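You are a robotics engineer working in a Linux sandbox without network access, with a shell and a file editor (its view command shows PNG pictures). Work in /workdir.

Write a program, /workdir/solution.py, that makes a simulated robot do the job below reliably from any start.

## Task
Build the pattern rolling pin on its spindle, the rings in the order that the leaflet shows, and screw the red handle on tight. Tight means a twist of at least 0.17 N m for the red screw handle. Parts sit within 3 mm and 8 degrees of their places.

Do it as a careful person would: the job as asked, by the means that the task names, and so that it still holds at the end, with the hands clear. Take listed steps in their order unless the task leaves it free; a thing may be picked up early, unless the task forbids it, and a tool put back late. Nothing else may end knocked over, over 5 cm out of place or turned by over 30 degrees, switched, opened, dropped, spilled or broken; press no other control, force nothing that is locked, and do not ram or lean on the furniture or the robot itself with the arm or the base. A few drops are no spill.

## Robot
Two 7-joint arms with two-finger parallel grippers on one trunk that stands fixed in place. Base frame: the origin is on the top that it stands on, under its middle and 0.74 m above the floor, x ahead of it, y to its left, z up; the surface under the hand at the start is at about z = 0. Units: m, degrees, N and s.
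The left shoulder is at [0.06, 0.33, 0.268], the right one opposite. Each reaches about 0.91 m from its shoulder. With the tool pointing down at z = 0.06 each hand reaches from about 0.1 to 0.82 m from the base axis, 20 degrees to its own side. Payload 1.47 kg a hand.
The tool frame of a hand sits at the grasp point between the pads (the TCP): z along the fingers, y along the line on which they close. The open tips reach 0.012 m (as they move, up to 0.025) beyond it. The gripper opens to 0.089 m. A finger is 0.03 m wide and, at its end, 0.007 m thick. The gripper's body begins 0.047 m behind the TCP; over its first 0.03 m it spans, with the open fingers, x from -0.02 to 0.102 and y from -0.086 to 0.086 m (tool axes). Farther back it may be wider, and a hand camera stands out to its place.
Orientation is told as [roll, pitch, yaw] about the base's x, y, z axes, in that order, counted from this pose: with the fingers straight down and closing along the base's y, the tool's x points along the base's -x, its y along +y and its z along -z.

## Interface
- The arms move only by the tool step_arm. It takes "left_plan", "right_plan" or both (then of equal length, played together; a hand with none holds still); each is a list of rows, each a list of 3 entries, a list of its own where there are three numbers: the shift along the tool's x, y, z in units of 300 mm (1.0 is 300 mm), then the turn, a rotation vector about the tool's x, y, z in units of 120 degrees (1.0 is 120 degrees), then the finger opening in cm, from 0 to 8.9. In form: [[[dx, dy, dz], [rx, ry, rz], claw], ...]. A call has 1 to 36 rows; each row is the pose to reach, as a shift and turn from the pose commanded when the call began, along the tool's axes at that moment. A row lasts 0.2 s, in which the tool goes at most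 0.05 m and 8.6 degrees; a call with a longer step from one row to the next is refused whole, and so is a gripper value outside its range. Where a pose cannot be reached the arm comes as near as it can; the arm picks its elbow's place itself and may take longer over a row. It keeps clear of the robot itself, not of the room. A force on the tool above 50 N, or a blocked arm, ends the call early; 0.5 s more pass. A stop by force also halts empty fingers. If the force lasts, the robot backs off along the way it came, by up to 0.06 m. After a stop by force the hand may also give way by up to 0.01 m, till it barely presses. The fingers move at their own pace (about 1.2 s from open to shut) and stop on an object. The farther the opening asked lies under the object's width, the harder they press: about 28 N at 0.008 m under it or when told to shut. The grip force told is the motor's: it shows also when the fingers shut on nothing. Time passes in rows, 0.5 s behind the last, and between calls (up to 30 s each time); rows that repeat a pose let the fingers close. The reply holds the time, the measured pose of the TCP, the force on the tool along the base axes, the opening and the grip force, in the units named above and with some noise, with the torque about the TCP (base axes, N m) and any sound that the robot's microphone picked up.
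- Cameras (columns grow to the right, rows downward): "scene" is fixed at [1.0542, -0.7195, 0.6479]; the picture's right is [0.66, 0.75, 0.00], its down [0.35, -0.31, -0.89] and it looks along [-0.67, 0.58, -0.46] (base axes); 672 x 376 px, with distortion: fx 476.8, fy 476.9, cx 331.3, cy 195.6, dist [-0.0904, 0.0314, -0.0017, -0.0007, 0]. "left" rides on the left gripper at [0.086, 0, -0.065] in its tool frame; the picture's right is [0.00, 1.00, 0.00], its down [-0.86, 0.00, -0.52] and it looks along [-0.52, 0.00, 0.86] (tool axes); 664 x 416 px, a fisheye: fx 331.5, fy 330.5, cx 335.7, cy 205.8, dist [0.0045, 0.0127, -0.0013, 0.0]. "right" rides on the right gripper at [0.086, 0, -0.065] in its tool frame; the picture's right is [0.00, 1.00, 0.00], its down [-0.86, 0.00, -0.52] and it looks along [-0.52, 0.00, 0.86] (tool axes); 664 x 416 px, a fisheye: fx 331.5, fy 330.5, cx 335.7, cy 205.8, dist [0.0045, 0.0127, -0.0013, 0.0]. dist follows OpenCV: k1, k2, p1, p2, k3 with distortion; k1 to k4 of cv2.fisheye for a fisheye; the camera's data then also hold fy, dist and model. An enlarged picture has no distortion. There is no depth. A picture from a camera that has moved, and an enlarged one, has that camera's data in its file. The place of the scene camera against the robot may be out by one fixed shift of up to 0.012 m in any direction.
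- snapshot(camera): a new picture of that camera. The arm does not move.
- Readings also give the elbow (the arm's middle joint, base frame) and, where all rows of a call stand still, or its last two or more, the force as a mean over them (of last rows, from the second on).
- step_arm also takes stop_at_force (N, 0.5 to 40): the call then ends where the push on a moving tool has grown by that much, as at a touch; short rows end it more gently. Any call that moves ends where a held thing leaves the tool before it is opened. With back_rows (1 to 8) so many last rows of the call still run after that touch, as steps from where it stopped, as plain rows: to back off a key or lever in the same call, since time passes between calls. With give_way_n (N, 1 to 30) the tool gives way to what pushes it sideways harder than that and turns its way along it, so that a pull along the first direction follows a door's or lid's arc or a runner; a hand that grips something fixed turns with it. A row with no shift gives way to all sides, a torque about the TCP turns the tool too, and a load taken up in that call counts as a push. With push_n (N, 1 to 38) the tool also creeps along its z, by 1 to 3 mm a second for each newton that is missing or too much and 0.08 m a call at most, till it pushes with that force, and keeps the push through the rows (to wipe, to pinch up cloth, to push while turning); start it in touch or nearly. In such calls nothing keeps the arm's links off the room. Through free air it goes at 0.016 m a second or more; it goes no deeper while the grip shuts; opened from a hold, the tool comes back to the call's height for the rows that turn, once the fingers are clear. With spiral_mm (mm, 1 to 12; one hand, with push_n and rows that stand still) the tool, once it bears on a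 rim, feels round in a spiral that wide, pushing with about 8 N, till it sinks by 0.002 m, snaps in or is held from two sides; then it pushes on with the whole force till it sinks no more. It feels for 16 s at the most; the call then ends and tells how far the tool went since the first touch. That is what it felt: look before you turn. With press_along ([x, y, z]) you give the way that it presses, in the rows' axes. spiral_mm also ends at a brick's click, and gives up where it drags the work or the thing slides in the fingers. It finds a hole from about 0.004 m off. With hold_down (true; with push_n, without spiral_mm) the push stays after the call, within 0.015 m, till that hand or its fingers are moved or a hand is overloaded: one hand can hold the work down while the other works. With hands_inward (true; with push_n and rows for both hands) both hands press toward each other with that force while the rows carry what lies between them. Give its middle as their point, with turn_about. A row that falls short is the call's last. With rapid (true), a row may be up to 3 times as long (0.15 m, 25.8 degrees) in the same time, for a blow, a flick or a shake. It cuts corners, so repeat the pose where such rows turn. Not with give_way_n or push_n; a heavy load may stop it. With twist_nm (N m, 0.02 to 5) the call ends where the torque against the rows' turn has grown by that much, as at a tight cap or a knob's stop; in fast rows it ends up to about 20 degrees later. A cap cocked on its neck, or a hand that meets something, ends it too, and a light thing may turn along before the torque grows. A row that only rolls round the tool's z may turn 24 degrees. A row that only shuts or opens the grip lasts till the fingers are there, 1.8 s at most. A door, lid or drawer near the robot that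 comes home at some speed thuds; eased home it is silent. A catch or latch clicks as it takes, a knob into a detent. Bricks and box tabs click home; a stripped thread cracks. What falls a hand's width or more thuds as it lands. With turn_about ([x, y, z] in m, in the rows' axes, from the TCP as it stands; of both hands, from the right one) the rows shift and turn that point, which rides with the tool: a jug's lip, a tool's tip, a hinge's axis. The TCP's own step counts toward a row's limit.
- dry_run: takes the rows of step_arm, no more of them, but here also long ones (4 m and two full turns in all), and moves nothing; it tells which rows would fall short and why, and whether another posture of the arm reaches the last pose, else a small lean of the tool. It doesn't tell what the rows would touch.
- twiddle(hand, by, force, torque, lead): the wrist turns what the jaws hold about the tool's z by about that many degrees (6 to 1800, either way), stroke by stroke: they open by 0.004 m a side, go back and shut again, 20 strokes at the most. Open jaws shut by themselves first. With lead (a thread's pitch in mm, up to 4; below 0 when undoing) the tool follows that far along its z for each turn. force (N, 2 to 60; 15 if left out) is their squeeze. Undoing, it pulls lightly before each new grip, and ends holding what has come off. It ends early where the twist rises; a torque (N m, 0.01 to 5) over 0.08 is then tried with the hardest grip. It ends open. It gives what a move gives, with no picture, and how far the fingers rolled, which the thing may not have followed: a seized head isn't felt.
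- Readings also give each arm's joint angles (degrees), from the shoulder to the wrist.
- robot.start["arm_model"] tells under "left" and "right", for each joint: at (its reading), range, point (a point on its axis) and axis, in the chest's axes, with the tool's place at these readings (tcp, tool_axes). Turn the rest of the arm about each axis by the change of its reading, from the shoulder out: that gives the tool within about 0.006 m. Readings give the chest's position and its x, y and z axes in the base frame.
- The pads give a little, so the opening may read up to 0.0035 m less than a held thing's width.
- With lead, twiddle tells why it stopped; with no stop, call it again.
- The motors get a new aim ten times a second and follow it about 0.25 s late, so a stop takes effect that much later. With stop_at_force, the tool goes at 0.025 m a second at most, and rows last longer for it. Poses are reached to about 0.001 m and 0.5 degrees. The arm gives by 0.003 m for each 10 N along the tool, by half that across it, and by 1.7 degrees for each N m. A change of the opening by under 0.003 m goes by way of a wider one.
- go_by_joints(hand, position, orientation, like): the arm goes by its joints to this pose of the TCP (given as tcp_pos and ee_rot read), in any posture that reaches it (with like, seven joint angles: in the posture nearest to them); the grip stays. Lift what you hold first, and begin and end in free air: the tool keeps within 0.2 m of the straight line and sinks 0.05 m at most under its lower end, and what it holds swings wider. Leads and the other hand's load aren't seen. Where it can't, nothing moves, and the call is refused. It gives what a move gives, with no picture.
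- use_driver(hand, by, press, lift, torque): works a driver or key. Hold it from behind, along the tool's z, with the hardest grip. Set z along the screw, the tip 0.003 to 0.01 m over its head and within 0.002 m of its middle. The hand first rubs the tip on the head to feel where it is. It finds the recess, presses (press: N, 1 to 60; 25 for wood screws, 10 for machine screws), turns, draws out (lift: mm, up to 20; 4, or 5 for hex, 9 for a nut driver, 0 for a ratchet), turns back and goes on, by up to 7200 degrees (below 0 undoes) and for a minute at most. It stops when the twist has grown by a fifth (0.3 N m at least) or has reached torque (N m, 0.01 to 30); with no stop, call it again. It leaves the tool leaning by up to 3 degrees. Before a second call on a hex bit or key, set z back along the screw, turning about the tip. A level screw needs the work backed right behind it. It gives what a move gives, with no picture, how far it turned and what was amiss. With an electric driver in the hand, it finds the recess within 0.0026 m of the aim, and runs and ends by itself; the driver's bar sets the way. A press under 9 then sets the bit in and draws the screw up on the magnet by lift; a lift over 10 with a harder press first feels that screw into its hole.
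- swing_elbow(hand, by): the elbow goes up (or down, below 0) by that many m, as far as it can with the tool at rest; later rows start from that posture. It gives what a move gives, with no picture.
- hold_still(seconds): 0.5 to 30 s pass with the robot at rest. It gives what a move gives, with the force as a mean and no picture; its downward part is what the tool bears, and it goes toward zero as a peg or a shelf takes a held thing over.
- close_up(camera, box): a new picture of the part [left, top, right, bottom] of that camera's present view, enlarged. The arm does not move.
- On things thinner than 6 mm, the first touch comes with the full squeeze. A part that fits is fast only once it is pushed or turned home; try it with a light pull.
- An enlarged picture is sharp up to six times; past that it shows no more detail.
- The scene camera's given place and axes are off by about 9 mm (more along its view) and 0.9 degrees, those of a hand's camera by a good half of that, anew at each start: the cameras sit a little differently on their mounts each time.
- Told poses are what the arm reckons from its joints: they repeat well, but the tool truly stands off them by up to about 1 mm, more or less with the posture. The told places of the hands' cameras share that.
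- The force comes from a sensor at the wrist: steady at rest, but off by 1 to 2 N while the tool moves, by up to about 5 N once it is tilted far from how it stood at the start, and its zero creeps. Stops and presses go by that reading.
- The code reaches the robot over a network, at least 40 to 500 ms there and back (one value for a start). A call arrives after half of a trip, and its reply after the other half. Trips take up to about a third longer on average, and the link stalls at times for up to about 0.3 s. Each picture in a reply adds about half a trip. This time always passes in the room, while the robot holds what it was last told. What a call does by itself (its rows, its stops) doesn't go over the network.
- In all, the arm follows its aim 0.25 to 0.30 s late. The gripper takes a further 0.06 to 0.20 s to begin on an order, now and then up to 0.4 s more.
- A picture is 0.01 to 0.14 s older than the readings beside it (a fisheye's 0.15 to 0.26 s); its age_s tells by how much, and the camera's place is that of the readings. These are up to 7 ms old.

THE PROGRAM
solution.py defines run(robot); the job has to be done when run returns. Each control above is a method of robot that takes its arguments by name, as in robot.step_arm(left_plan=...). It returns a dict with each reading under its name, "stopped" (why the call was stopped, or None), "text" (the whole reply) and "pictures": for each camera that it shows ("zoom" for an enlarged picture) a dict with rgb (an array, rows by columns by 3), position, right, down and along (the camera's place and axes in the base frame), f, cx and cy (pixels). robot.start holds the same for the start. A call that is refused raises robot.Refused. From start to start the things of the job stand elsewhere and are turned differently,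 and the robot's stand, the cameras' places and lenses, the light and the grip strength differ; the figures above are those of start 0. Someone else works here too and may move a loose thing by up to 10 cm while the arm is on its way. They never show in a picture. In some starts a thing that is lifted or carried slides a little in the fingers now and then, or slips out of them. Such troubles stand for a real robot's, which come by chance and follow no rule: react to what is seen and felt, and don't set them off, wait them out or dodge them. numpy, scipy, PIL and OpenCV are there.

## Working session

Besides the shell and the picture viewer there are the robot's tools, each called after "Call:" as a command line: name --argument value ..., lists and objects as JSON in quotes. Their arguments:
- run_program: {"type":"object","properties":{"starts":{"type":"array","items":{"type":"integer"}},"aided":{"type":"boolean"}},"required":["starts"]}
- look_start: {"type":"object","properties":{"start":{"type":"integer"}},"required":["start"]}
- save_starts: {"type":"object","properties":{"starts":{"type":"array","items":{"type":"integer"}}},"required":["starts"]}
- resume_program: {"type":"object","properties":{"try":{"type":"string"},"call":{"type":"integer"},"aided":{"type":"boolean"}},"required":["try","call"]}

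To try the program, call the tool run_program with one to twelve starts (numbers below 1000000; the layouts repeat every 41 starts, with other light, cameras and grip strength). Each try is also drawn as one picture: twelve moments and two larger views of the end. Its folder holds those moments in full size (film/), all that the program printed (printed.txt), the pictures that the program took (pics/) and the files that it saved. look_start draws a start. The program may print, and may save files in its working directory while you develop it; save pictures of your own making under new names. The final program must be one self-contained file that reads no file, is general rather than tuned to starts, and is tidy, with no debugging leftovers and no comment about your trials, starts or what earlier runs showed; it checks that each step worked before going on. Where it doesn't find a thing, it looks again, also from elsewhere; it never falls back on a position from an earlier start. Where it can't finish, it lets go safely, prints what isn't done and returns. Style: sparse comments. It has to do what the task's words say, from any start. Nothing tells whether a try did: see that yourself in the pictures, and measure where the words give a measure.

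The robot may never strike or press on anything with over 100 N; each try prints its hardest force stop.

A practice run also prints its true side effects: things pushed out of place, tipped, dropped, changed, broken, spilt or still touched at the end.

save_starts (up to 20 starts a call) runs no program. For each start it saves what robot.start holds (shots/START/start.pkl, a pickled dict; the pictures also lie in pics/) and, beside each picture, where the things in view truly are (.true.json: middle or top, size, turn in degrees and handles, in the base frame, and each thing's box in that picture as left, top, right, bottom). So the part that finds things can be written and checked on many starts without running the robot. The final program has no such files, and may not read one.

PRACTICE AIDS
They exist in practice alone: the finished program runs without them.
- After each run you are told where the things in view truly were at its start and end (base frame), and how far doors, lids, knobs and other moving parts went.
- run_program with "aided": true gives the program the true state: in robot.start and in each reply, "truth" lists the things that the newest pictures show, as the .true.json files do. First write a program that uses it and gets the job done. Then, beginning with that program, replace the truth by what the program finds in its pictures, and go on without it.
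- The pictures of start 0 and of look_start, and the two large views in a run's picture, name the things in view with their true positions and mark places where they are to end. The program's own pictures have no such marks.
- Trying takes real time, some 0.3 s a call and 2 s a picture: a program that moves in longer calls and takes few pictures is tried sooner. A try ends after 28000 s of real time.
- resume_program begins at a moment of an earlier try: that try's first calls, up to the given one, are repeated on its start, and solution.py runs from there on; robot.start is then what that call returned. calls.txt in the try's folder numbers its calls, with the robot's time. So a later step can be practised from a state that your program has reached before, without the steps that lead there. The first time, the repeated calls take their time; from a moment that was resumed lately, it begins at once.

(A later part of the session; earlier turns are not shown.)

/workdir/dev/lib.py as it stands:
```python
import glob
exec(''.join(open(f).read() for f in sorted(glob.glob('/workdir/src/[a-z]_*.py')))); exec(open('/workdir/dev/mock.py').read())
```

```bash
cd /workdir; for s in 15 33 38; do echo == $s; grep -n -B3 -A6 -E "TROUBLE|REFUSED" runs/028_start$s/dev.txt | cut -c1-200 | head -90; done
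```

```text
== 15
10-#42 46s observe right [0.27 0.06 0.08] seen 1 known 11 worst 0.3 green fix [-1.4 -3.  -8.5  5.  -2.6 -1.1]
11-#51 61s    step_arm {'heard': 'thud'}
12-#51 61s DROP green [ 0.487 -0.063  0.286] back 0.015 pace 0.025
13:#51 61s thread TROUBLE dropped for practice
14-#58 67s stack green None
15-#62 70s observe right [ 0.42 -0.    0.46] seen 10 known 11 worst 2.1 disc fix [-1.5 -3.3 -8.2  4.5 -2.6 -0.5]
16-#62 70s GRASP right green [0.1013 0.0815] cost 1.0 [184.   0.] 0.0 [ 78.   3.   7. 140.  -1.  37.  81.]
17-#67 77s observe right [0.1  0.08 0.08] seen 1 known 11 worst 0.7 green fix [-1.5 -3.3 -8.2  4.6 -2.7 -0.4]
18-#75 89s hold green moved [ 1.3 -0.5  2.2] [ 0.  -0.   0.5] err [ 0.4 -0.1  1.4] yaw -0.5 truetilt 180
19-#77 96s lowered to 0.1645 level 0.0765 [ 0.5  -0.07]
--
22-#85 104s observe right [0.4  0.03 0.09] seen 1 known 10 worst 0.6 spacer fix [-2.2 -3.9 -7.5  3.6 -1.3 -0.2]
23-#94 119s    step_arm {'heard': 'thud'}
24-#94 119s DROP spacer [ 0.483 -0.054  0.288] back 0.04 pace 0.008
25:#94 119s thread TROUBLE dropped for practice
26-#104 129s stack spacer None
27-#104 129s GRASP right spacer [ 0.6943 -0.096 ] cost 1.7 [333.   0.] 0.0 [  19.   50.    1.   66.   -1.   64. -132.]
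28-#109 134s observe right [ 0.69 -0.1   0.09] seen 4 known 9 worst 1.2 spacer fix [-1.8 -3.7 -6.8  4.1 -1.9 -0.9]
29-#118 146s hold spacer moved [-0.5  0.2 -0. ] [-0.   0.   1.7] err [ 1.5 -0.8 -0.1] yaw -1.7 truetilt 0
30-#120 152s lowered to 0.1644 level 0.0945 [ 0.4997 -0.0705]
31-#123 155s stack spacer ('0.0947', 'err [ 0.1 -0.4 -0.3] yaw -0.2 truetilt 0')
--
33-#129 163s observe right [0.55 0.15 0.08] seen 2 known 8 worst 1.2 yellow fix [-1.8 -3.8 -6.5  4.  -1.9 -1.3]
34-#139 179s    step_arm {'heard': 'thud'}
35-#139 179s DROP yellow [ 0.503 -0.056  0.286] back 0.015 pace 0.015
36:#139 179s thread TROUBLE dropped for practice
37-#147 188s stack yellow None
38-#152 192s observe right [0.42 0.   0.46] seen 8 known 9 worst 6.1 yellow fix [-1.8 -3.8 -6.6  4.  -1.7 -1. ]
39-#152 192s GRASP right yellow [0.5438 0.0012] cost 3.2 [103.  15.] 0.0 [ 48.  37. -11.  89.  -8.  61. 120.]
40-#157 199s observe right [0.54 0.01 0.09] seen 4 known 9 worst 7.0 yellow fix [-1.9 -4.  -6.4  3.6 -1.7 -1.4]
41-#164 212s    step_arm {'stopped': "stopped in row 7 (right hand): the force on the tool changed by as much as was asked; the commanded pose now lies on the row's line, as far along as the tool
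42-#166 215s set down [0.52 0.06]
--
54-#208 275s observe right [ 0.41 -0.23  0.08] seen 1 known 7 worst 0.7 red fix [-2.  -4.  -6.4  3.6 -1.6 -0.8]
55-#217 291s    step_arm {'heard': 'thud'}
56-#217 291s DROP red [ 0.467 -0.133  0.286] back 0.12 pace 0.025
57:#217 291s thread TROUBLE dropped for practice
58-#226 299s stack red None
59-#230 303s observe right [ 0.42 -0.1   0.46] seen 7 known 7 worst 2.3 handle fix [-2.  -4.  -6.5  3.6 -1.7 -0.7]
60-#230 303s GRASP right red [ 0.4296 -0.1975] cost 0.9 [281.   0.] 0.0 [107.  -0. -87. 144.  -1.  36. -81.]
61-#236 311s observe right [ 0.43 -0.2   0.08] seen 2 known 7 worst 0.4 red fix [-1.9 -4.  -6.6  3.6 -1.8 -0.8]
62-#244 323s hold red moved [-0.3  0.3  0. ] [-0.  -0.  -1.3] err [-0.  -1.  -0.5] yaw 0.0 truetilt 0
63-#246 329s lowered to 0.1669 level 0.1325 [ 0.4996 -0.0708]
--
66-#254 338s observe right [ 0.6  -0.    0.09] seen 2 known 6 worst 1.0 spacer fix [-1.8 -3.9 -6.5  3.6 -2.  -1.1]
67-#263 352s    step_arm {'heard': 'thud'}
68-#263 352s DROP spacer [ 0.512 -0.062  0.288] back 0.015 pace 0.008
69:#263 352s thread TROUBLE dropped for practice
70-#264 354s    step_arm {'heard': 'thud, thud, thud'}
71-#271 359s stack spacer None
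72-#271 359s GRASP right spacer [ 0.6778 -0.0137] cost 2.7 [102.   0.] 0.0 [ 27.  56.   1.  56.  -0.  68. 105.]
73-#276 368s observe right [ 0.68 -0.01  0.09] seen 2 known 5 worst 2.1 handle fix [-1.9 -4.  -6.5  3.6 -1.9 -1.1]
74:#279 374s grasp TROUBLE the fingers did not get it
75-#286 381s observe right [ 0.5  -0.    0.46] seen 5 known 5 worst 2.1 handle fix [-1.9 -4.  -6.5  3.6 -1.8 -1.2]
76-#286 381s GRASP right spacer [ 0.6461 -0.0756] cost 1.3 [215.   0.] 0.0 [ 24.  41.  -0.  81.   0.  57. -12.]
77-#290 387s observe right [ 0.65 -0.08  0.09] seen 3 known 5 worst 0.8 spacer fix [-1.9 -4.  -6.5  3.6 -1.9 -1.3]
78-#298 397s hold spacer moved [-0.3 -0.5  0. ] [-0. -0.  0.] err [-0.4 -0.5 -0.2] yaw -0.1 truetilt 0
79-#300 402s    step_arm {'stopped': "stopped in row 6 (right hand): the force on the tool changed by as much as was asked; the commanded pose now lies on the row's line, as far along as the tool
80-#300 402s lowered to 0.2119 level 0.1505 [ 0.4996 -0.0706]
--
84-#309 413s GRASP right blue [ 0.5703 -0.1937] cost 0.7 [141.   0.] 0.0 [ 14.  22.   1. 114.  -1.  44.  54.]
85-#314 419s observe right [ 0.57 -0.19  0.08] seen 1 known 4 worst 0.4 blue fix [-1.9 -3.9 -6.5  3.6 -1.8 -1.2]
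86-#319 427s    go_by_joints {'stopped': 'stopped (right hand): the held thing left the tool; the commanded pose is now the measured one', 'stopped (right hand)': 'the held thing left the tool; the c
87:#319 427s offer TROUBLE it slipped out of the fingers
88:#319 427s thread TROUBLE it slipped out of the fingers
89-#329 438s stack blue None
90-#333 442s observe right [ 0.5  -0.2   0.46] seen 3 known 4 worst 0.7 disc fix [-1.9 -3.9 -6.6  3.6 -1.9 -1.2]
91-#333 442s GRASP right blue [ 0.5723 -0.1846] cost 0.8 [241.   0.] 0.0 [ 16.  22.  -0. 113.   0.  45. -45.]
92-#337 447s observe right [ 0.57 -0.18  0.08] seen 2 known 4 worst 0.7 disc fix [-1.8 -3.9 -6.5  3.7 -1.9 -1.3]
93-#346 462s    step_arm {'heard': 'thud'}
94-#346 462s DROP blue [ 0.537 -0.129  0.285] back 0.12 pace 0.025
95:#346 462s thread TROUBLE dropped for practice
96-#356 473s stack blue None
97-#360 477s observe right [ 0.42 -0.    0.46] seen 3 known 4 worst 1.7 blue fix [-1.9 -3.9 -6.5  3.7 -1.9 -1.2]
98-#360 477s GRASP right blue [ 0.5713 -0.2166] cost 0.7 [172.   0.] 0.0 [ 12.  21.   0. 115.  -0.  44.  21.]
99-#364 483s observe right [ 0.57 -0.22  0.08] seen 1 known 4 worst 0.7 blue fix [-1.8 -3.9 -6.5  3.7 -1.9 -1.4]
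100-#372 495s hold blue moved [ 0.3  0.  -0. ] [-0. -0. -1.] err [0.3 0.  0.4] yaw 0.8 truetilt 180
101-#374 501s lowered to 0.1669 level 0.1605 [ 0.4995 -0.0707]
== 33
16-#62 95s observe right [ 0.28 -0.09  0.09] seen 3 known 10 worst 2.4 blue fix [ -0.4   5.    3.6  -2.   -1.2 -11.2]
17-#72 117s    step_arm {'heard': 'thud'}
18-#72 117s DROP spacer [ 0.448 -0.074  0.288] back 0.08 pace 0.015
19:#72 117s thread TROUBLE dropped for practice
20-#82 131s stack spacer None
21-#82 131s GRASP right spacer [ 0.6536 -0.2149] cost 1.1 [248.   0.] 0.0 [ 11.  35.   0.  93.  -0.  53. -57.]
22-#86 137s observe right [ 0.65 -0.22  0.09] seen 2 known 9 worst 1.8 handle fix [ -0.7   4.9   3.3  -2.3  -0.7 -10.2]
23-#94 152s hold spacer moved [-0.8 -0.8  0.8] [ 0.   0.  -0.9] err [-0.3 -1.2 -0.4] yaw 0.5 truetilt 0
24-#96 160s lowered to 0.1639 level 0.0945 [ 0.4978 -0.0696]
25-#99 163s stack spacer ('0.0940', 'err [-0.8 -0.7 -1. ] yaw 0.8 truetilt 0')
26-#99 163s GRASP right yellow [0.6513 0.0077] cost 1.7 [309.   0.] 0.0 [ 29.  52.   1.  64.  -1.  64. -99.]
27-#105 172s observe right [0.65 0.01 0.08] seen 2 known 8 worst 2.3 spacer fix [-1.1  4.5  3.2 -3.1  0.1 -9.9]
28-#115 192s DROP yellow [ 0.519 -0.059  0.285] back 0.04 pace 0.008
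29:#115 192s thread TROUBLE dropped for practice
30-#126 208s stack yellow None
31-#131 214s observe right [ 0.34 -0.    0.46] seen 9 known 9 worst 2.3 red fix [-1.1  4.6  3.  -2.8  0.  -9.8]
32-#131 214s GRASP right yellow [ 0.8232 -0.2036] cost 2.4 [201.  30.] 0.0 [  8.  52.   1.  75.  14.  25. -24.]
33-#136 225s observe right [ 0.82 -0.21  0.09] seen 2 known 9 worst 1.9 yellow fix [-1.   4.8  2.7 -2.6 -0.3 -9.4]
34-#145 245s    step_arm {'stopped': "stopped in row 7 (right hand): the force on the tool changed by as much as was asked; the commanded pose now lies on the row's line, as far along as the tool
35-#147 248s set down [ 0.53 -0.2 ]
--
42-#171 289s observe right [ 0.3  -0.07  0.09] seen 4 known 8 worst 2.3 brown fix [ -0.9   4.2   2.6  -3.8  -0.1 -10.8]
43-#180 308s    step_arm {'heard': 'thud'}
44-#180 308s DROP spacer [ 0.498 -0.07   0.287] back 0.0 pace 0.008
45:#180 308s thread TROUBLE dropped for practice
46-#189 322s stack spacer None
47-#189 322s GRASP right spacer [ 0.2568 -0.1811] cost 1.2 [211.   0.] 0.0 [ 38. -32.  -1. 172.  -0.  40.   6.]
48-#194 330s observe right [ 0.26 -0.18  0.09] seen 1 known 7 worst 1.4 spacer fix [ -0.8   4.4   2.8  -3.4  -0.3 -10.5]
49-#203 346s hold spacer moved [-0.5  0.3  0.8] [0. 0. 1.] err [-1.5 -0.5 -0.4] yaw -0.3 truetilt 0
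50-#205 354s lowered to 0.1637 level 0.1225 [ 0.4983 -0.0699]
51-#208 357s stack spacer ('0.1225', 'err [-2.   0.5 -0.5] yaw -0.2 truetilt 0')
--
53-#213 366s observe right [0.44 0.09 0.08] seen 2 known 6 worst 2.0 blue fix [-0.9  4.5  2.9 -3.  -0.2 -9.7]
54-#222 384s    step_arm {'heard': 'thud'}
55-#222 384s DROP red [0.466 0.014 0.286] back 0.12 pace 0.015
56:#222 384s thread TROUBLE dropped for practice
57-#231 396s stack red None
58-#236 400s observe right [ 0.42 -0.1   0.46] seen 7 known 7 worst 2.1 blue fix [-1.   4.4  2.9 -3.4 -0.  -9.7]
59-#236 400s GRASP right red [0.4482 0.0526] cost 0.9 [291.   0.] 0.0 [ 52.  25.  -8. 110.   4.  46. -69.]
60-#240 408s observe right [0.45 0.05 0.08] seen 3 known 7 worst 2.0 blue fix [-1.   4.3  2.9 -3.6  0.1 -9.4]
61-#248 425s hold red moved [-0.2 -0.5  0. ] [ 0.  -0.   2.2] err [-1.1  0.1 -0.8] yaw 1.8 truetilt 0
62-#250 432s lowered to 0.1666 level 0.1325 [ 0.4982 -0.0701]
--
65-#258 445s observe right [ 0.46 -0.24  0.09] seen 1 known 6 worst 1.5 spacer fix [-1.   4.3  2.9 -3.6  0.1 -9.5]
66-#267 464s    step_arm {'heard': 'thud'}
67-#267 464s DROP spacer [ 0.493 -0.1    0.288] back 0.08 pace 0.025
68:#267 464s thread TROUBLE dropped for practice
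69-#278 481s stack spacer None
70-#278 481s GRASP right spacer [0.7629 0.051 ] cost 2.8 [232.  30.] 0.0 [ 14.  62.  23.  58.  -8.  35. -27.]
71-#283 488s observe right [0.76 0.05 0.09] seen 2 known 5 worst 2.0 spacer fix [-1.1  4.3  3.  -3.5  0.1 -9.1]
72-#291 508s    step_arm {'stopped': "stopped in row 7 (right hand): the force on the tool changed by as much as was asked; the commanded pose now lies on the row's line, as far along as the tool
73-#293 512s set down [ 0.65 -0.04]
74-#293 512s GRASP right spacer [ 0.65 -0.04] cost 1.4 [470.   0.] 0.0 [26. 46. -0. 74.  0. 60. 96.]
--
86-#338 591s observe right [ 0.47 -0.18  0.09] seen 2 known 4 worst 1.8 spacer fix [-0.9  4.4  3.  -3.3 -0.3 -9.1]
87-#347 612s    step_arm {'heard': 'thud'}
88-#347 612s DROP spacer [ 0.48  -0.137  0.288] back 0.12 pace 0.025
89:#347 612s thread TROUBLE dropped for practice
90-#357 626s stack spacer None
91-#361 630s observe right [ 0.5  -0.2   0.46] seen 2 known 4 worst 1.9 spacer fix [-0.9  4.4  3.  -3.3 -0.2 -9.1]
92-#361 630s GRASP right spacer [ 0.4591 -0.2141] cost 0.5 [202.   0.] 0.0 [ 21.   3.  -5. 139.   1.  37.  -6.]
93-#366 638s observe right [ 0.46 -0.21  0.09] seen 2 known 4 worst 1.6 spacer fix [-0.9  4.4  3.  -3.2 -0.3 -9. ]
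94-#374 654s hold spacer moved [ 0.2 -0.2  0. ] [-0.   0.   0.8] err [-1.3  0.2 -0.1] yaw 1.2 truetilt 0
95-#376 661s lowered to 0.1784 level 0.1785 [ 0.4983 -0.0701]
--
98-#384 672s observe right [ 0.37 -0.05  0.08] seen 1 known 3 worst 1.4 brown fix [-0.9  4.4  3.  -3.2 -0.3 -9. ]
99-#393 690s    step_arm {'heard': 'thud'}
100-#393 690s DROP brown [ 0.499 -0.07   0.285] back 0.0 pace 0.025
101:#393 690s thread TROUBLE dropped for practice
102-#395 693s    go_by_joints {'heard': 'thud'}
103-#400 698s stack brown None
104-#404 703s observe right [ 0.34 -0.    0.46] seen 2 known 2 worst 1.7 handle fix [-0.9  4.4  3.  -3.2 -0.3 -9. ]
105-#408 709s observe right [ 0.42 -0.2   0.46] seen 2 known 2 worst 1.7 handle fix [-0.9  4.4  3.  -3.1 -0.4 -8.9]
106-#412 715s observe right [ 0.58 -0.4   0.46] seen 2 known 2 worst 1.7 handle fix [-0.9  4.4  3.  -3.1 -0.4 -8.9]
107-#417 723s observe right [ 0.1  -0.5   0.46] seen 0 known 2 worst 0.0  fix [-0.9  4.4  3.  -3.1 -0.4 -8.9]
--
121-#487 842s    like off [  1.  -3. -13.  -0.  22.   0. -10.]
122-#493 853s observe right [-0.17  0.02  0.12] seen 0 known 3 worst 0.0  fix [-0.9  4.4  3.  -3.2 -0.3 -9. ]
123-#494 853s observe right [-0.17  0.02  0.12] seen 0 known 2 worst 0.0  fix [-0.9  4.4  3.  -3.2 -0.3 -9. ]
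124:#494 853s grasp TROUBLE it is no longer where it was
125-#496 858s park left [-37. -24.  45.  70.  -2. 120. -65.]
126-#499 866s    like off [ 21.  13.  -4.  -0. -19.   1.  19.]
127-#505 876s observe right [0.1  0.1  0.46] seen 1 known 2 worst 1.8 disc fix [-0.9  4.4  3.  -3.2 -0.3 -9. ]
128-#508 882s park left [ -1. -25.   0.  70.   0. 120. -65.]
129-#514 888s observe right [ 0.1  -0.1   0.46] seen 1 known 2 worst 23.4 handle fix [-0.9  4.4  3.  -3.2 -0.3 -9. ]
130-#519 896s observe right [0.18 0.1  0.46] seen 1 known 2 worst 1.8 disc fix [-0.9  4.4  3.  -3.3 -0.3 -9. ]
--
137-#553 951s park left [ -2. -25.   1.  70.   1.  90. 120.]
138-#560 962s observe right [0.29 0.29 0.12] seen 0 known 3 worst 0.0  fix [-0.9  4.4  3.  -3.2 -0.2 -8.9]
139-#561 962s observe right [0.29 0.29 0.12] seen 0 known 2 worst 0.0  fix [-0.9  4.4  3.  -3.2 -0.2 -8.9]
== 38
14-#67 79s observe right [0.21 0.2  0.08] seen 2 known 11 worst 1.8 spacer fix [-3.   2.6  3.9  8.6 -3.3 -6.1]
15-#77 94s    step_arm {'heard': 'thud'}
16-#77 94s DROP green [0.18  0.041 0.285] back 0.04 pace 0.025
17:#77 94s thread TROUBLE dropped for practice
18-#85 103s stack green None
19-#89 107s observe right [ 0.26 -0.    0.46] seen 11 known 11 worst 2.2 brown fix [-3.2  2.5  4.1  8.5 -2.6 -6.7]
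20-#89 107s GRASP right green [0.1932 0.2788] cost 1.9 [286.  15.] 0.0 [ 64.  31.  13. 105.   2.  32. -33.]
21-#94 115s observe right [0.19 0.27 0.09] seen 2 known 11 worst 1.4 spacer fix [-3.2  2.6  4.1  8.6 -2.7 -6.4]
22-#103 130s park left [ 136.  -25.    2.   70.    1.  120. -144.]
23-#107 137s    step_arm {'stopped': "stopped in row 7 (right hand): the force on the tool changed by as much as was asked; the commanded pose now lies on the row's line, as far along as the tool
--
36-#150 197s observe right [ 0.16 -0.1   0.08] seen 5 known 9 worst 2.0 brown fix [-3.2  2.2  4.1  7.9 -2.7 -6.8]
37-#159 212s    step_arm {'heard': 'thud'}
38-#159 212s DROP yellow [ 0.173 -0.012  0.286] back 0.08 pace 0.008
39:#159 212s thread TROUBLE dropped for practice
40-#169 224s stack yellow None
41-#173 227s observe right [0.26 0.   0.46] seen 9 known 9 worst 2.1 brown fix [-3.2  2.2  4.1  7.9 -2.6 -6.8]
42-#173 227s GRASP right yellow [ 0.171  -0.0667] cost 1.1 [303.   0.] 0.0 [ 70. -21.  -3. 165.  -2.  36. -54.]
43-#179 235s observe right [ 0.17 -0.07  0.08] seen 3 known 9 worst 1.9 red fix [-3.2  2.2  4.1  8.  -2.6 -6.8]
44-#187 246s hold yellow moved [ 0.2  0.2 -0. ] [-0.  -0.  -2.5] err [0.5 0.7 0.2] yaw -0.5 truetilt 0
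45-#189 252s lowered to 0.1664 level 0.1045 [0.1805 0.0509]
--
48-#198 263s observe right [0.31 0.19 0.09] seen 1 known 8 worst 1.2 spacer fix [-3.2  2.1  4.1  7.8 -2.6 -6.8]
49-#207 277s    step_arm {'heard': 'thud, thud'}
50-#207 277s DROP spacer [0.187 0.058 0.287] back 0.04 pace 0.015
51:#207 277s thread TROUBLE dropped for practice
52-#215 284s stack spacer None
53-#215 284s GRASP right spacer [0.4072 0.1426] cost 1.0 [21.  0.] 0.0 [  53.   31.    0.   98.   -0.   50. -147.]
54-#220 290s observe right [0.41 0.14 0.09] seen 2 known 8 worst 1.6 spacer fix [-3.2  2.1  4.2  7.8 -2.8 -6.7]
55-#229 302s hold spacer moved [-0.8  0.3  0.7] [0.  0.  0.5] err [ 0.9  1.3 -0.7] yaw 0.7 truetilt 0
56-#231 308s lowered to 0.1635 level 0.1225 [0.1806 0.0507]
57-#234 311s stack spacer ('0.1225', 'err [ 0.7  1.5 -0.5] yaw 0.2 truetilt 0')
58-#234 311s GRASP right red [ 0.0472 -0.1684] cost 4.4 [232.   0.] 0.0 [ 150.  -23.  -43.  161.  155.  -39. -102.]
59-#242 322s observe right [ 0.05 -0.17  0.08] seen 2 known 7 worst 2.1 brown fix [-3.1  2.1  4.1  7.7 -3.2 -6. ]
60:#249 334s REFUSED go_by_joints it found no way there; nothing moved [102. -25. -12. 132.  64.  15. -77.]
61-#256 344s    step_arm {'heard': 'thud'}
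62-#256 344s DROP red [ 0.144 -0.009  0.286] back 0.12 pace 0.025
63:#256 344s thread TROUBLE dropped for practice
64-#266 356s stack red None
65-#270 358s observe right [ 0.26 -0.    0.46] seen 6 known 7 worst 2.1 brown fix [-3.1  2.1  4.1  7.7 -3.1 -6. ]
66-#270 358s GRASP right red [ 0.1131 -0.0625] cost 1.7 [187.   0.] 0.0 [ 79. -24.   0. 167.   0.  37.  72.]
67-#276 366s observe right [ 0.11 -0.06  0.08] seen 2 known 7 worst 1.5 spacer fix [-3.   2.   4.1  7.7 -3.2 -5.9]
68-#284 377s hold red moved [-0.2  0.2 -0. ] [ 0.  -0.  -0.4] err [ 0.7 -0.4  0.2] yaw 0.6 truetilt 0
69-#286 383s lowered to 0.1663 level 0.1325 [0.1806 0.0509]
--
72-#294 392s observe right [0.06 0.11 0.09] seen 1 known 6 worst 1.4 spacer fix [-3.2  2.   4.1  7.6 -3.  -5.8]
73-#303 406s    step_arm {'heard': 'thud'}
74-#303 406s DROP spacer [0.172 0.054 0.288] back 0.04 pace 0.015
75:#303 406s thread TROUBLE dropped for practice
76-#311 414s stack spacer None
77-#311 414s GRASP right spacer [0.3598 0.2811] cost 1.7 [312.   0.] 0.0 [ 64.  52.  -1.  64.   1.  65. -69.]
78-#316 420s observe right [0.36 0.28 0.09] seen 1 known 5 worst 0.5 spacer fix [-3.2  1.9  4.1  7.5 -3.  -5.8]
79-#324 431s hold spacer moved [-0.5  0.5  0. ] [-0.   0.  -1.8] err [ 0.6  1.  -0.2] yaw 1.8 truetilt 180
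80-#326 437s lowered to 0.1645 level 0.1505 [0.1804 0.0508]
81-#329 440s stack spacer ('0.1500', 'err [ 0.7  0.8 -1. ] yaw 0.2 truetilt 180')
--
83-#334 446s observe right [ 0.32 -0.12  0.08] seen 2 known 4 worst 2.1 brown fix [-3.2  1.9  4.1  7.4 -3.  -5.7]
84-#344 461s    step_arm {'heard': 'thud'}
85-#344 461s DROP blue [0.199 0.028 0.285] back 0.08 pace 0.025
86:#344 461s thread TROUBLE dropped for practice
87-#354 473s stack blue None
88-#359 476s observe right [ 0.18 -0.    0.46] seen 5 known 5 worst 2.0 brown fix [-3.2  1.9  4.1  7.4 -2.9 -5.8]
89-#359 476s GRASP right blue [0.2596 0.0082] cost 2.1 [9. 0.] 0.0 [ -32.    3.   91.  144.   -5.   36. -126.]
90-#362 482s    like off [ 23.   0. -23.  -0.  -0.   0.   0.]
91-#366 486s observe right [0.26 0.01 0.08] seen 2 known 5 worst 1.4 blue fix [-3.2  1.9  4.1  7.5 -2.9 -5.8]
92-#376 502s hold blue moved [ 0.2  0.5 -0. ] [-0.  -0.  -1.5] err [0.6 1.2 0.6] yaw -0.3 truetilt 180
--
95-#381 511s GRASP right spacer [0.1158 0.0737] cost 5.3 [142.  50.] 0.007 [155.  56. -65. 108.  10.  79. 120.]
96-#383 520s    like off [-55.  21. -19.  -5.  64.  34. -26.]
97-#384 522s    like off [-51.  24. -40.  -5.  73.  33. -29.]
98:#388 530s REFUSED go_by_joints it found no way there; nothing moved [158.  37. -59.  94.  10.  77.  52.]
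99:#388 530s REFUSED go_by_joints it found no way there; nothing moved [152.  30. -42.  91.   7.  77.  50.]
100:#389 531s REFUSED go_by_joints it found no way there; nothing moved [152.  30. -42.  91.   7.  77.  50.]
101:#391 536s REFUSED go_by_joints it found no way there; nothing moved [155.  56. -65. 108.  10.  79. 120.]
102:#391 536s REFUSED go_by_joints it found no way there; nothing moved [155.  53. -62. 102.   7.  81. 119.]
103:#391 536s REFUSED go_by_joints it found no way there; nothing moved [154.  51. -61.  98.   5.  82. 118.]
104:#391 536s REFUSED go_by_joints it found no way there; nothing moved [155.  56. -65. 108.  10.  79. 120.]
105:#391 536s REFUSED go_by_joints it found no way there; nothing moved [155.  53. -62. 102.   7.  81. 119.]
106:#391 536s REFUSED go_by_joints it found no way there; nothing moved [154.  51. -61.  98.   5.  82. 118.]
107:#391 536s grasp TROUBLE the right arm cannot get there
108-#391 536s GRASP right spacer [0.1158 0.0737] cost 5.0 [152.  40.] 0.007 [ 54.  29.  51. 117. -50.  84. 159.]
109-#404 560s observe right [0.11 0.08 0.09] seen 1 known 4 worst 1.0 spacer fix [-3.2  1.9  4.1  7.5 -2.9 -5.8]
110-#414 582s    step_arm {'stopped': "stopped in row 7 (right hand): the force on the tool changed by as much as was asked; the commanded pose now lies on the row's line, as far along as the tool
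111-#416 584s set down [0.05 0.15]
112-#416 584s GRASP right spacer [0.05 0.15] cost 0.9 [400.   0.] 0.0 [  70.   15.   21.  125.   -8.   41. -123.]
113-#421 591s observe right [0.05 0.15 0.08] seen 1 known 4 worst 1.3 spacer fix [-3.2  1.9  4.1  7.5 -2.9 -5.8]
114-#431 608s    step_arm {'heard': 'thud'}
115-#431 608s DROP spacer [0.142 0.082 0.287] back 0.08 pace 0.015
116:#431 608s thread TROUBLE dropped for practice
117-#442 622s stack spacer None
```

```bash
cd /workdir; cp -r src /tmp/src_027; cat dev/sub.py; cat dev/edge.py; grep -n "span" src/*.py dev/*.py | grep -v "span4\|span6\|span = \|(span)" | cut -c1-170; grep -n -B6 -A3 "falls short" runs/028_start15/dev.txt | cut -c1-200
```

```text
def sub(f,a,b):
    f='/workdir/src/'+f if '/' not in f else f
    s=open(f).read(); assert s.count(a)==1,(f,a,s.count(a)); open(f,'w').write(s.replace(a,b))
def subfn(f,name,new,indent='    '):
    """replace a whole def (with decorators left alone)"""
    import re
    f='/workdir/src/'+f
    s=open(f).read()
    m=re.search(r'^'+indent+r'def '+name+r'\(.*?(?=^\n+'+(indent+r'(?:def |@)|^\n+\S' if indent else r'\S')+r'|\Z)',s,re.S|re.M)
    assert m,(f,name)
    open(f,'w').write(s[:m.start()]+new.lstrip('\n')+s[m.end():])
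exec(open('dev/lib.py').read())
# on-edge detection: true hits and false alarms
out=[];tot=Counter()
kinds=sys.argv[1].split(',')
for run in sys.argv[2:]:
  for d in sorted(glob.glob(f'runs/{run}*')):
    run_=d[5:]
    if not glob.glob(d+'/log.pkl'): continue
    s=int(run_.split('start')[1])%41; L=runlog(run_); room=true_room(things(s)); room.spindle.level=.2; last=None
    for n,(name,kw,r) in L.items():
        if name not in('snapshot','close_up') or not r.get('truth') or kw['camera']=='scene': continue
        v=View(pic(run_,n),fix_at(run_,max(n-1,45),kw['camera']))
        edge=[t for t in r['truth'] if kind_of(t['name']) not in (None,'handle') and t['tilt']>60 and t['centre'][2]<.04]
        if name=='snapshot':
            flat=[Part(kind_of(t['name']),t['centre'],np.radians(t['yaw'])) for t in r['truth'] if kind_of(t['name']) and t['tilt']<20 and t['centre'][2]<.04]
            pts=[]
            for pt,k in [(pt,k) for k in kinds for pt in spot_parts(v,k)]:
                sight=v.onto(pt,np.array([.014,.03,.045]))
                if k and not room.hides(v.eye,sight[1]) and not any(p.distance(sight).min()<.005 for p in flat): pts.append((pt,k))
            last=(pts,v.eye); tot.update(k for _,k in pts if norm(_-v.eye)<1.7*v.eye[2])
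            for t in edge:
                if kind_of(t['name']) in kinds: print(run_[4:],n,'  edge in view',kind_of(t['name']),'d %.2f h %.2f'%(norm(t['centre']-v.eye),v.eye[2]),'spotted',any(k==kind_of(t['name']) and norm(v.onto(pt,.03)-t['centre'])<.035 for pt,k in pts))
        elif last and norm(last[1]-v.eye)<.001: pts=[(pt,k) for pt,k in last[0] if norm(v.project(pt)/v.size-.5)<.2]
        else: continue
        for pt,k in pts:
            if norm(pt-v.eye)>1.7*v.eye[2]: continue
            p=measure_solid(v,pt,room,k)
            if p:
                t=[t for t in edge if kind_of(t['name'])==k and norm(p.xy-t['centre'][:2])<.02]
                print(run_[4:],n,name,k,('ok %s yaw %.0f vs %s'%(((p.xy-t[0]['centre'][:2])*1000).round(1),np.degrees(p.yaw)%180,t[0]['yaw']%180)) if t else 'FALSE %s'%p.xy)
                if not t:
                    u=v.project(pt).astype(int); R=int(.06*v.picture['f']/norm(pt-v.eye)); im=np.pad(bgr(v.rgb),((R,R),(R,R),(0,0)))[u[1]:u[1]+2*R,u[0]:u[0]+2*R]; out.append(cv2.resize(im,(160,160)))
print(tot)
while len(out)%8: out.append(out[0]*0)
if out: cv2.imwrite('pics/m.png',np.vstack([np.hstack(out[i:i+8]) for i in range(0,len(out),8)]))
src/b_body.py:121:    def span(self):
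src/h_hand.py:27:    R, tip = tool_axes(yaw, tilt), finger_reach(part.span)
src/h_hand.py:79:        width, options = part.span + 2 * play, []
src/j_build.py:45:        hand.move(opening=part.span - 0.012, rest=1)
src/j_build.py:46:        if not -0.005 < hand.width - part.span < 0.004 + 0.004 * part.lying:
src/j_build.py:235:        spans = [(seat - 0.002, seat + 0.002), (seat, TIP_Z)][kind == "handle":]
src/j_build.py:240:            part = next(filter(None, (measure_on_spindle(view, kind, spindle, *span) for span in spans)), None)
dev/reach.py:6:            w=p.span+2*play
dev/stk.py:17:        for span in ((seats[i+1]-.002,seats[i+1]+.002),(seats[i+1],TIP_Z)):
dev/stk.py:18:            p=measure_on_spindle(v,order[i+1],sp,*span)
```

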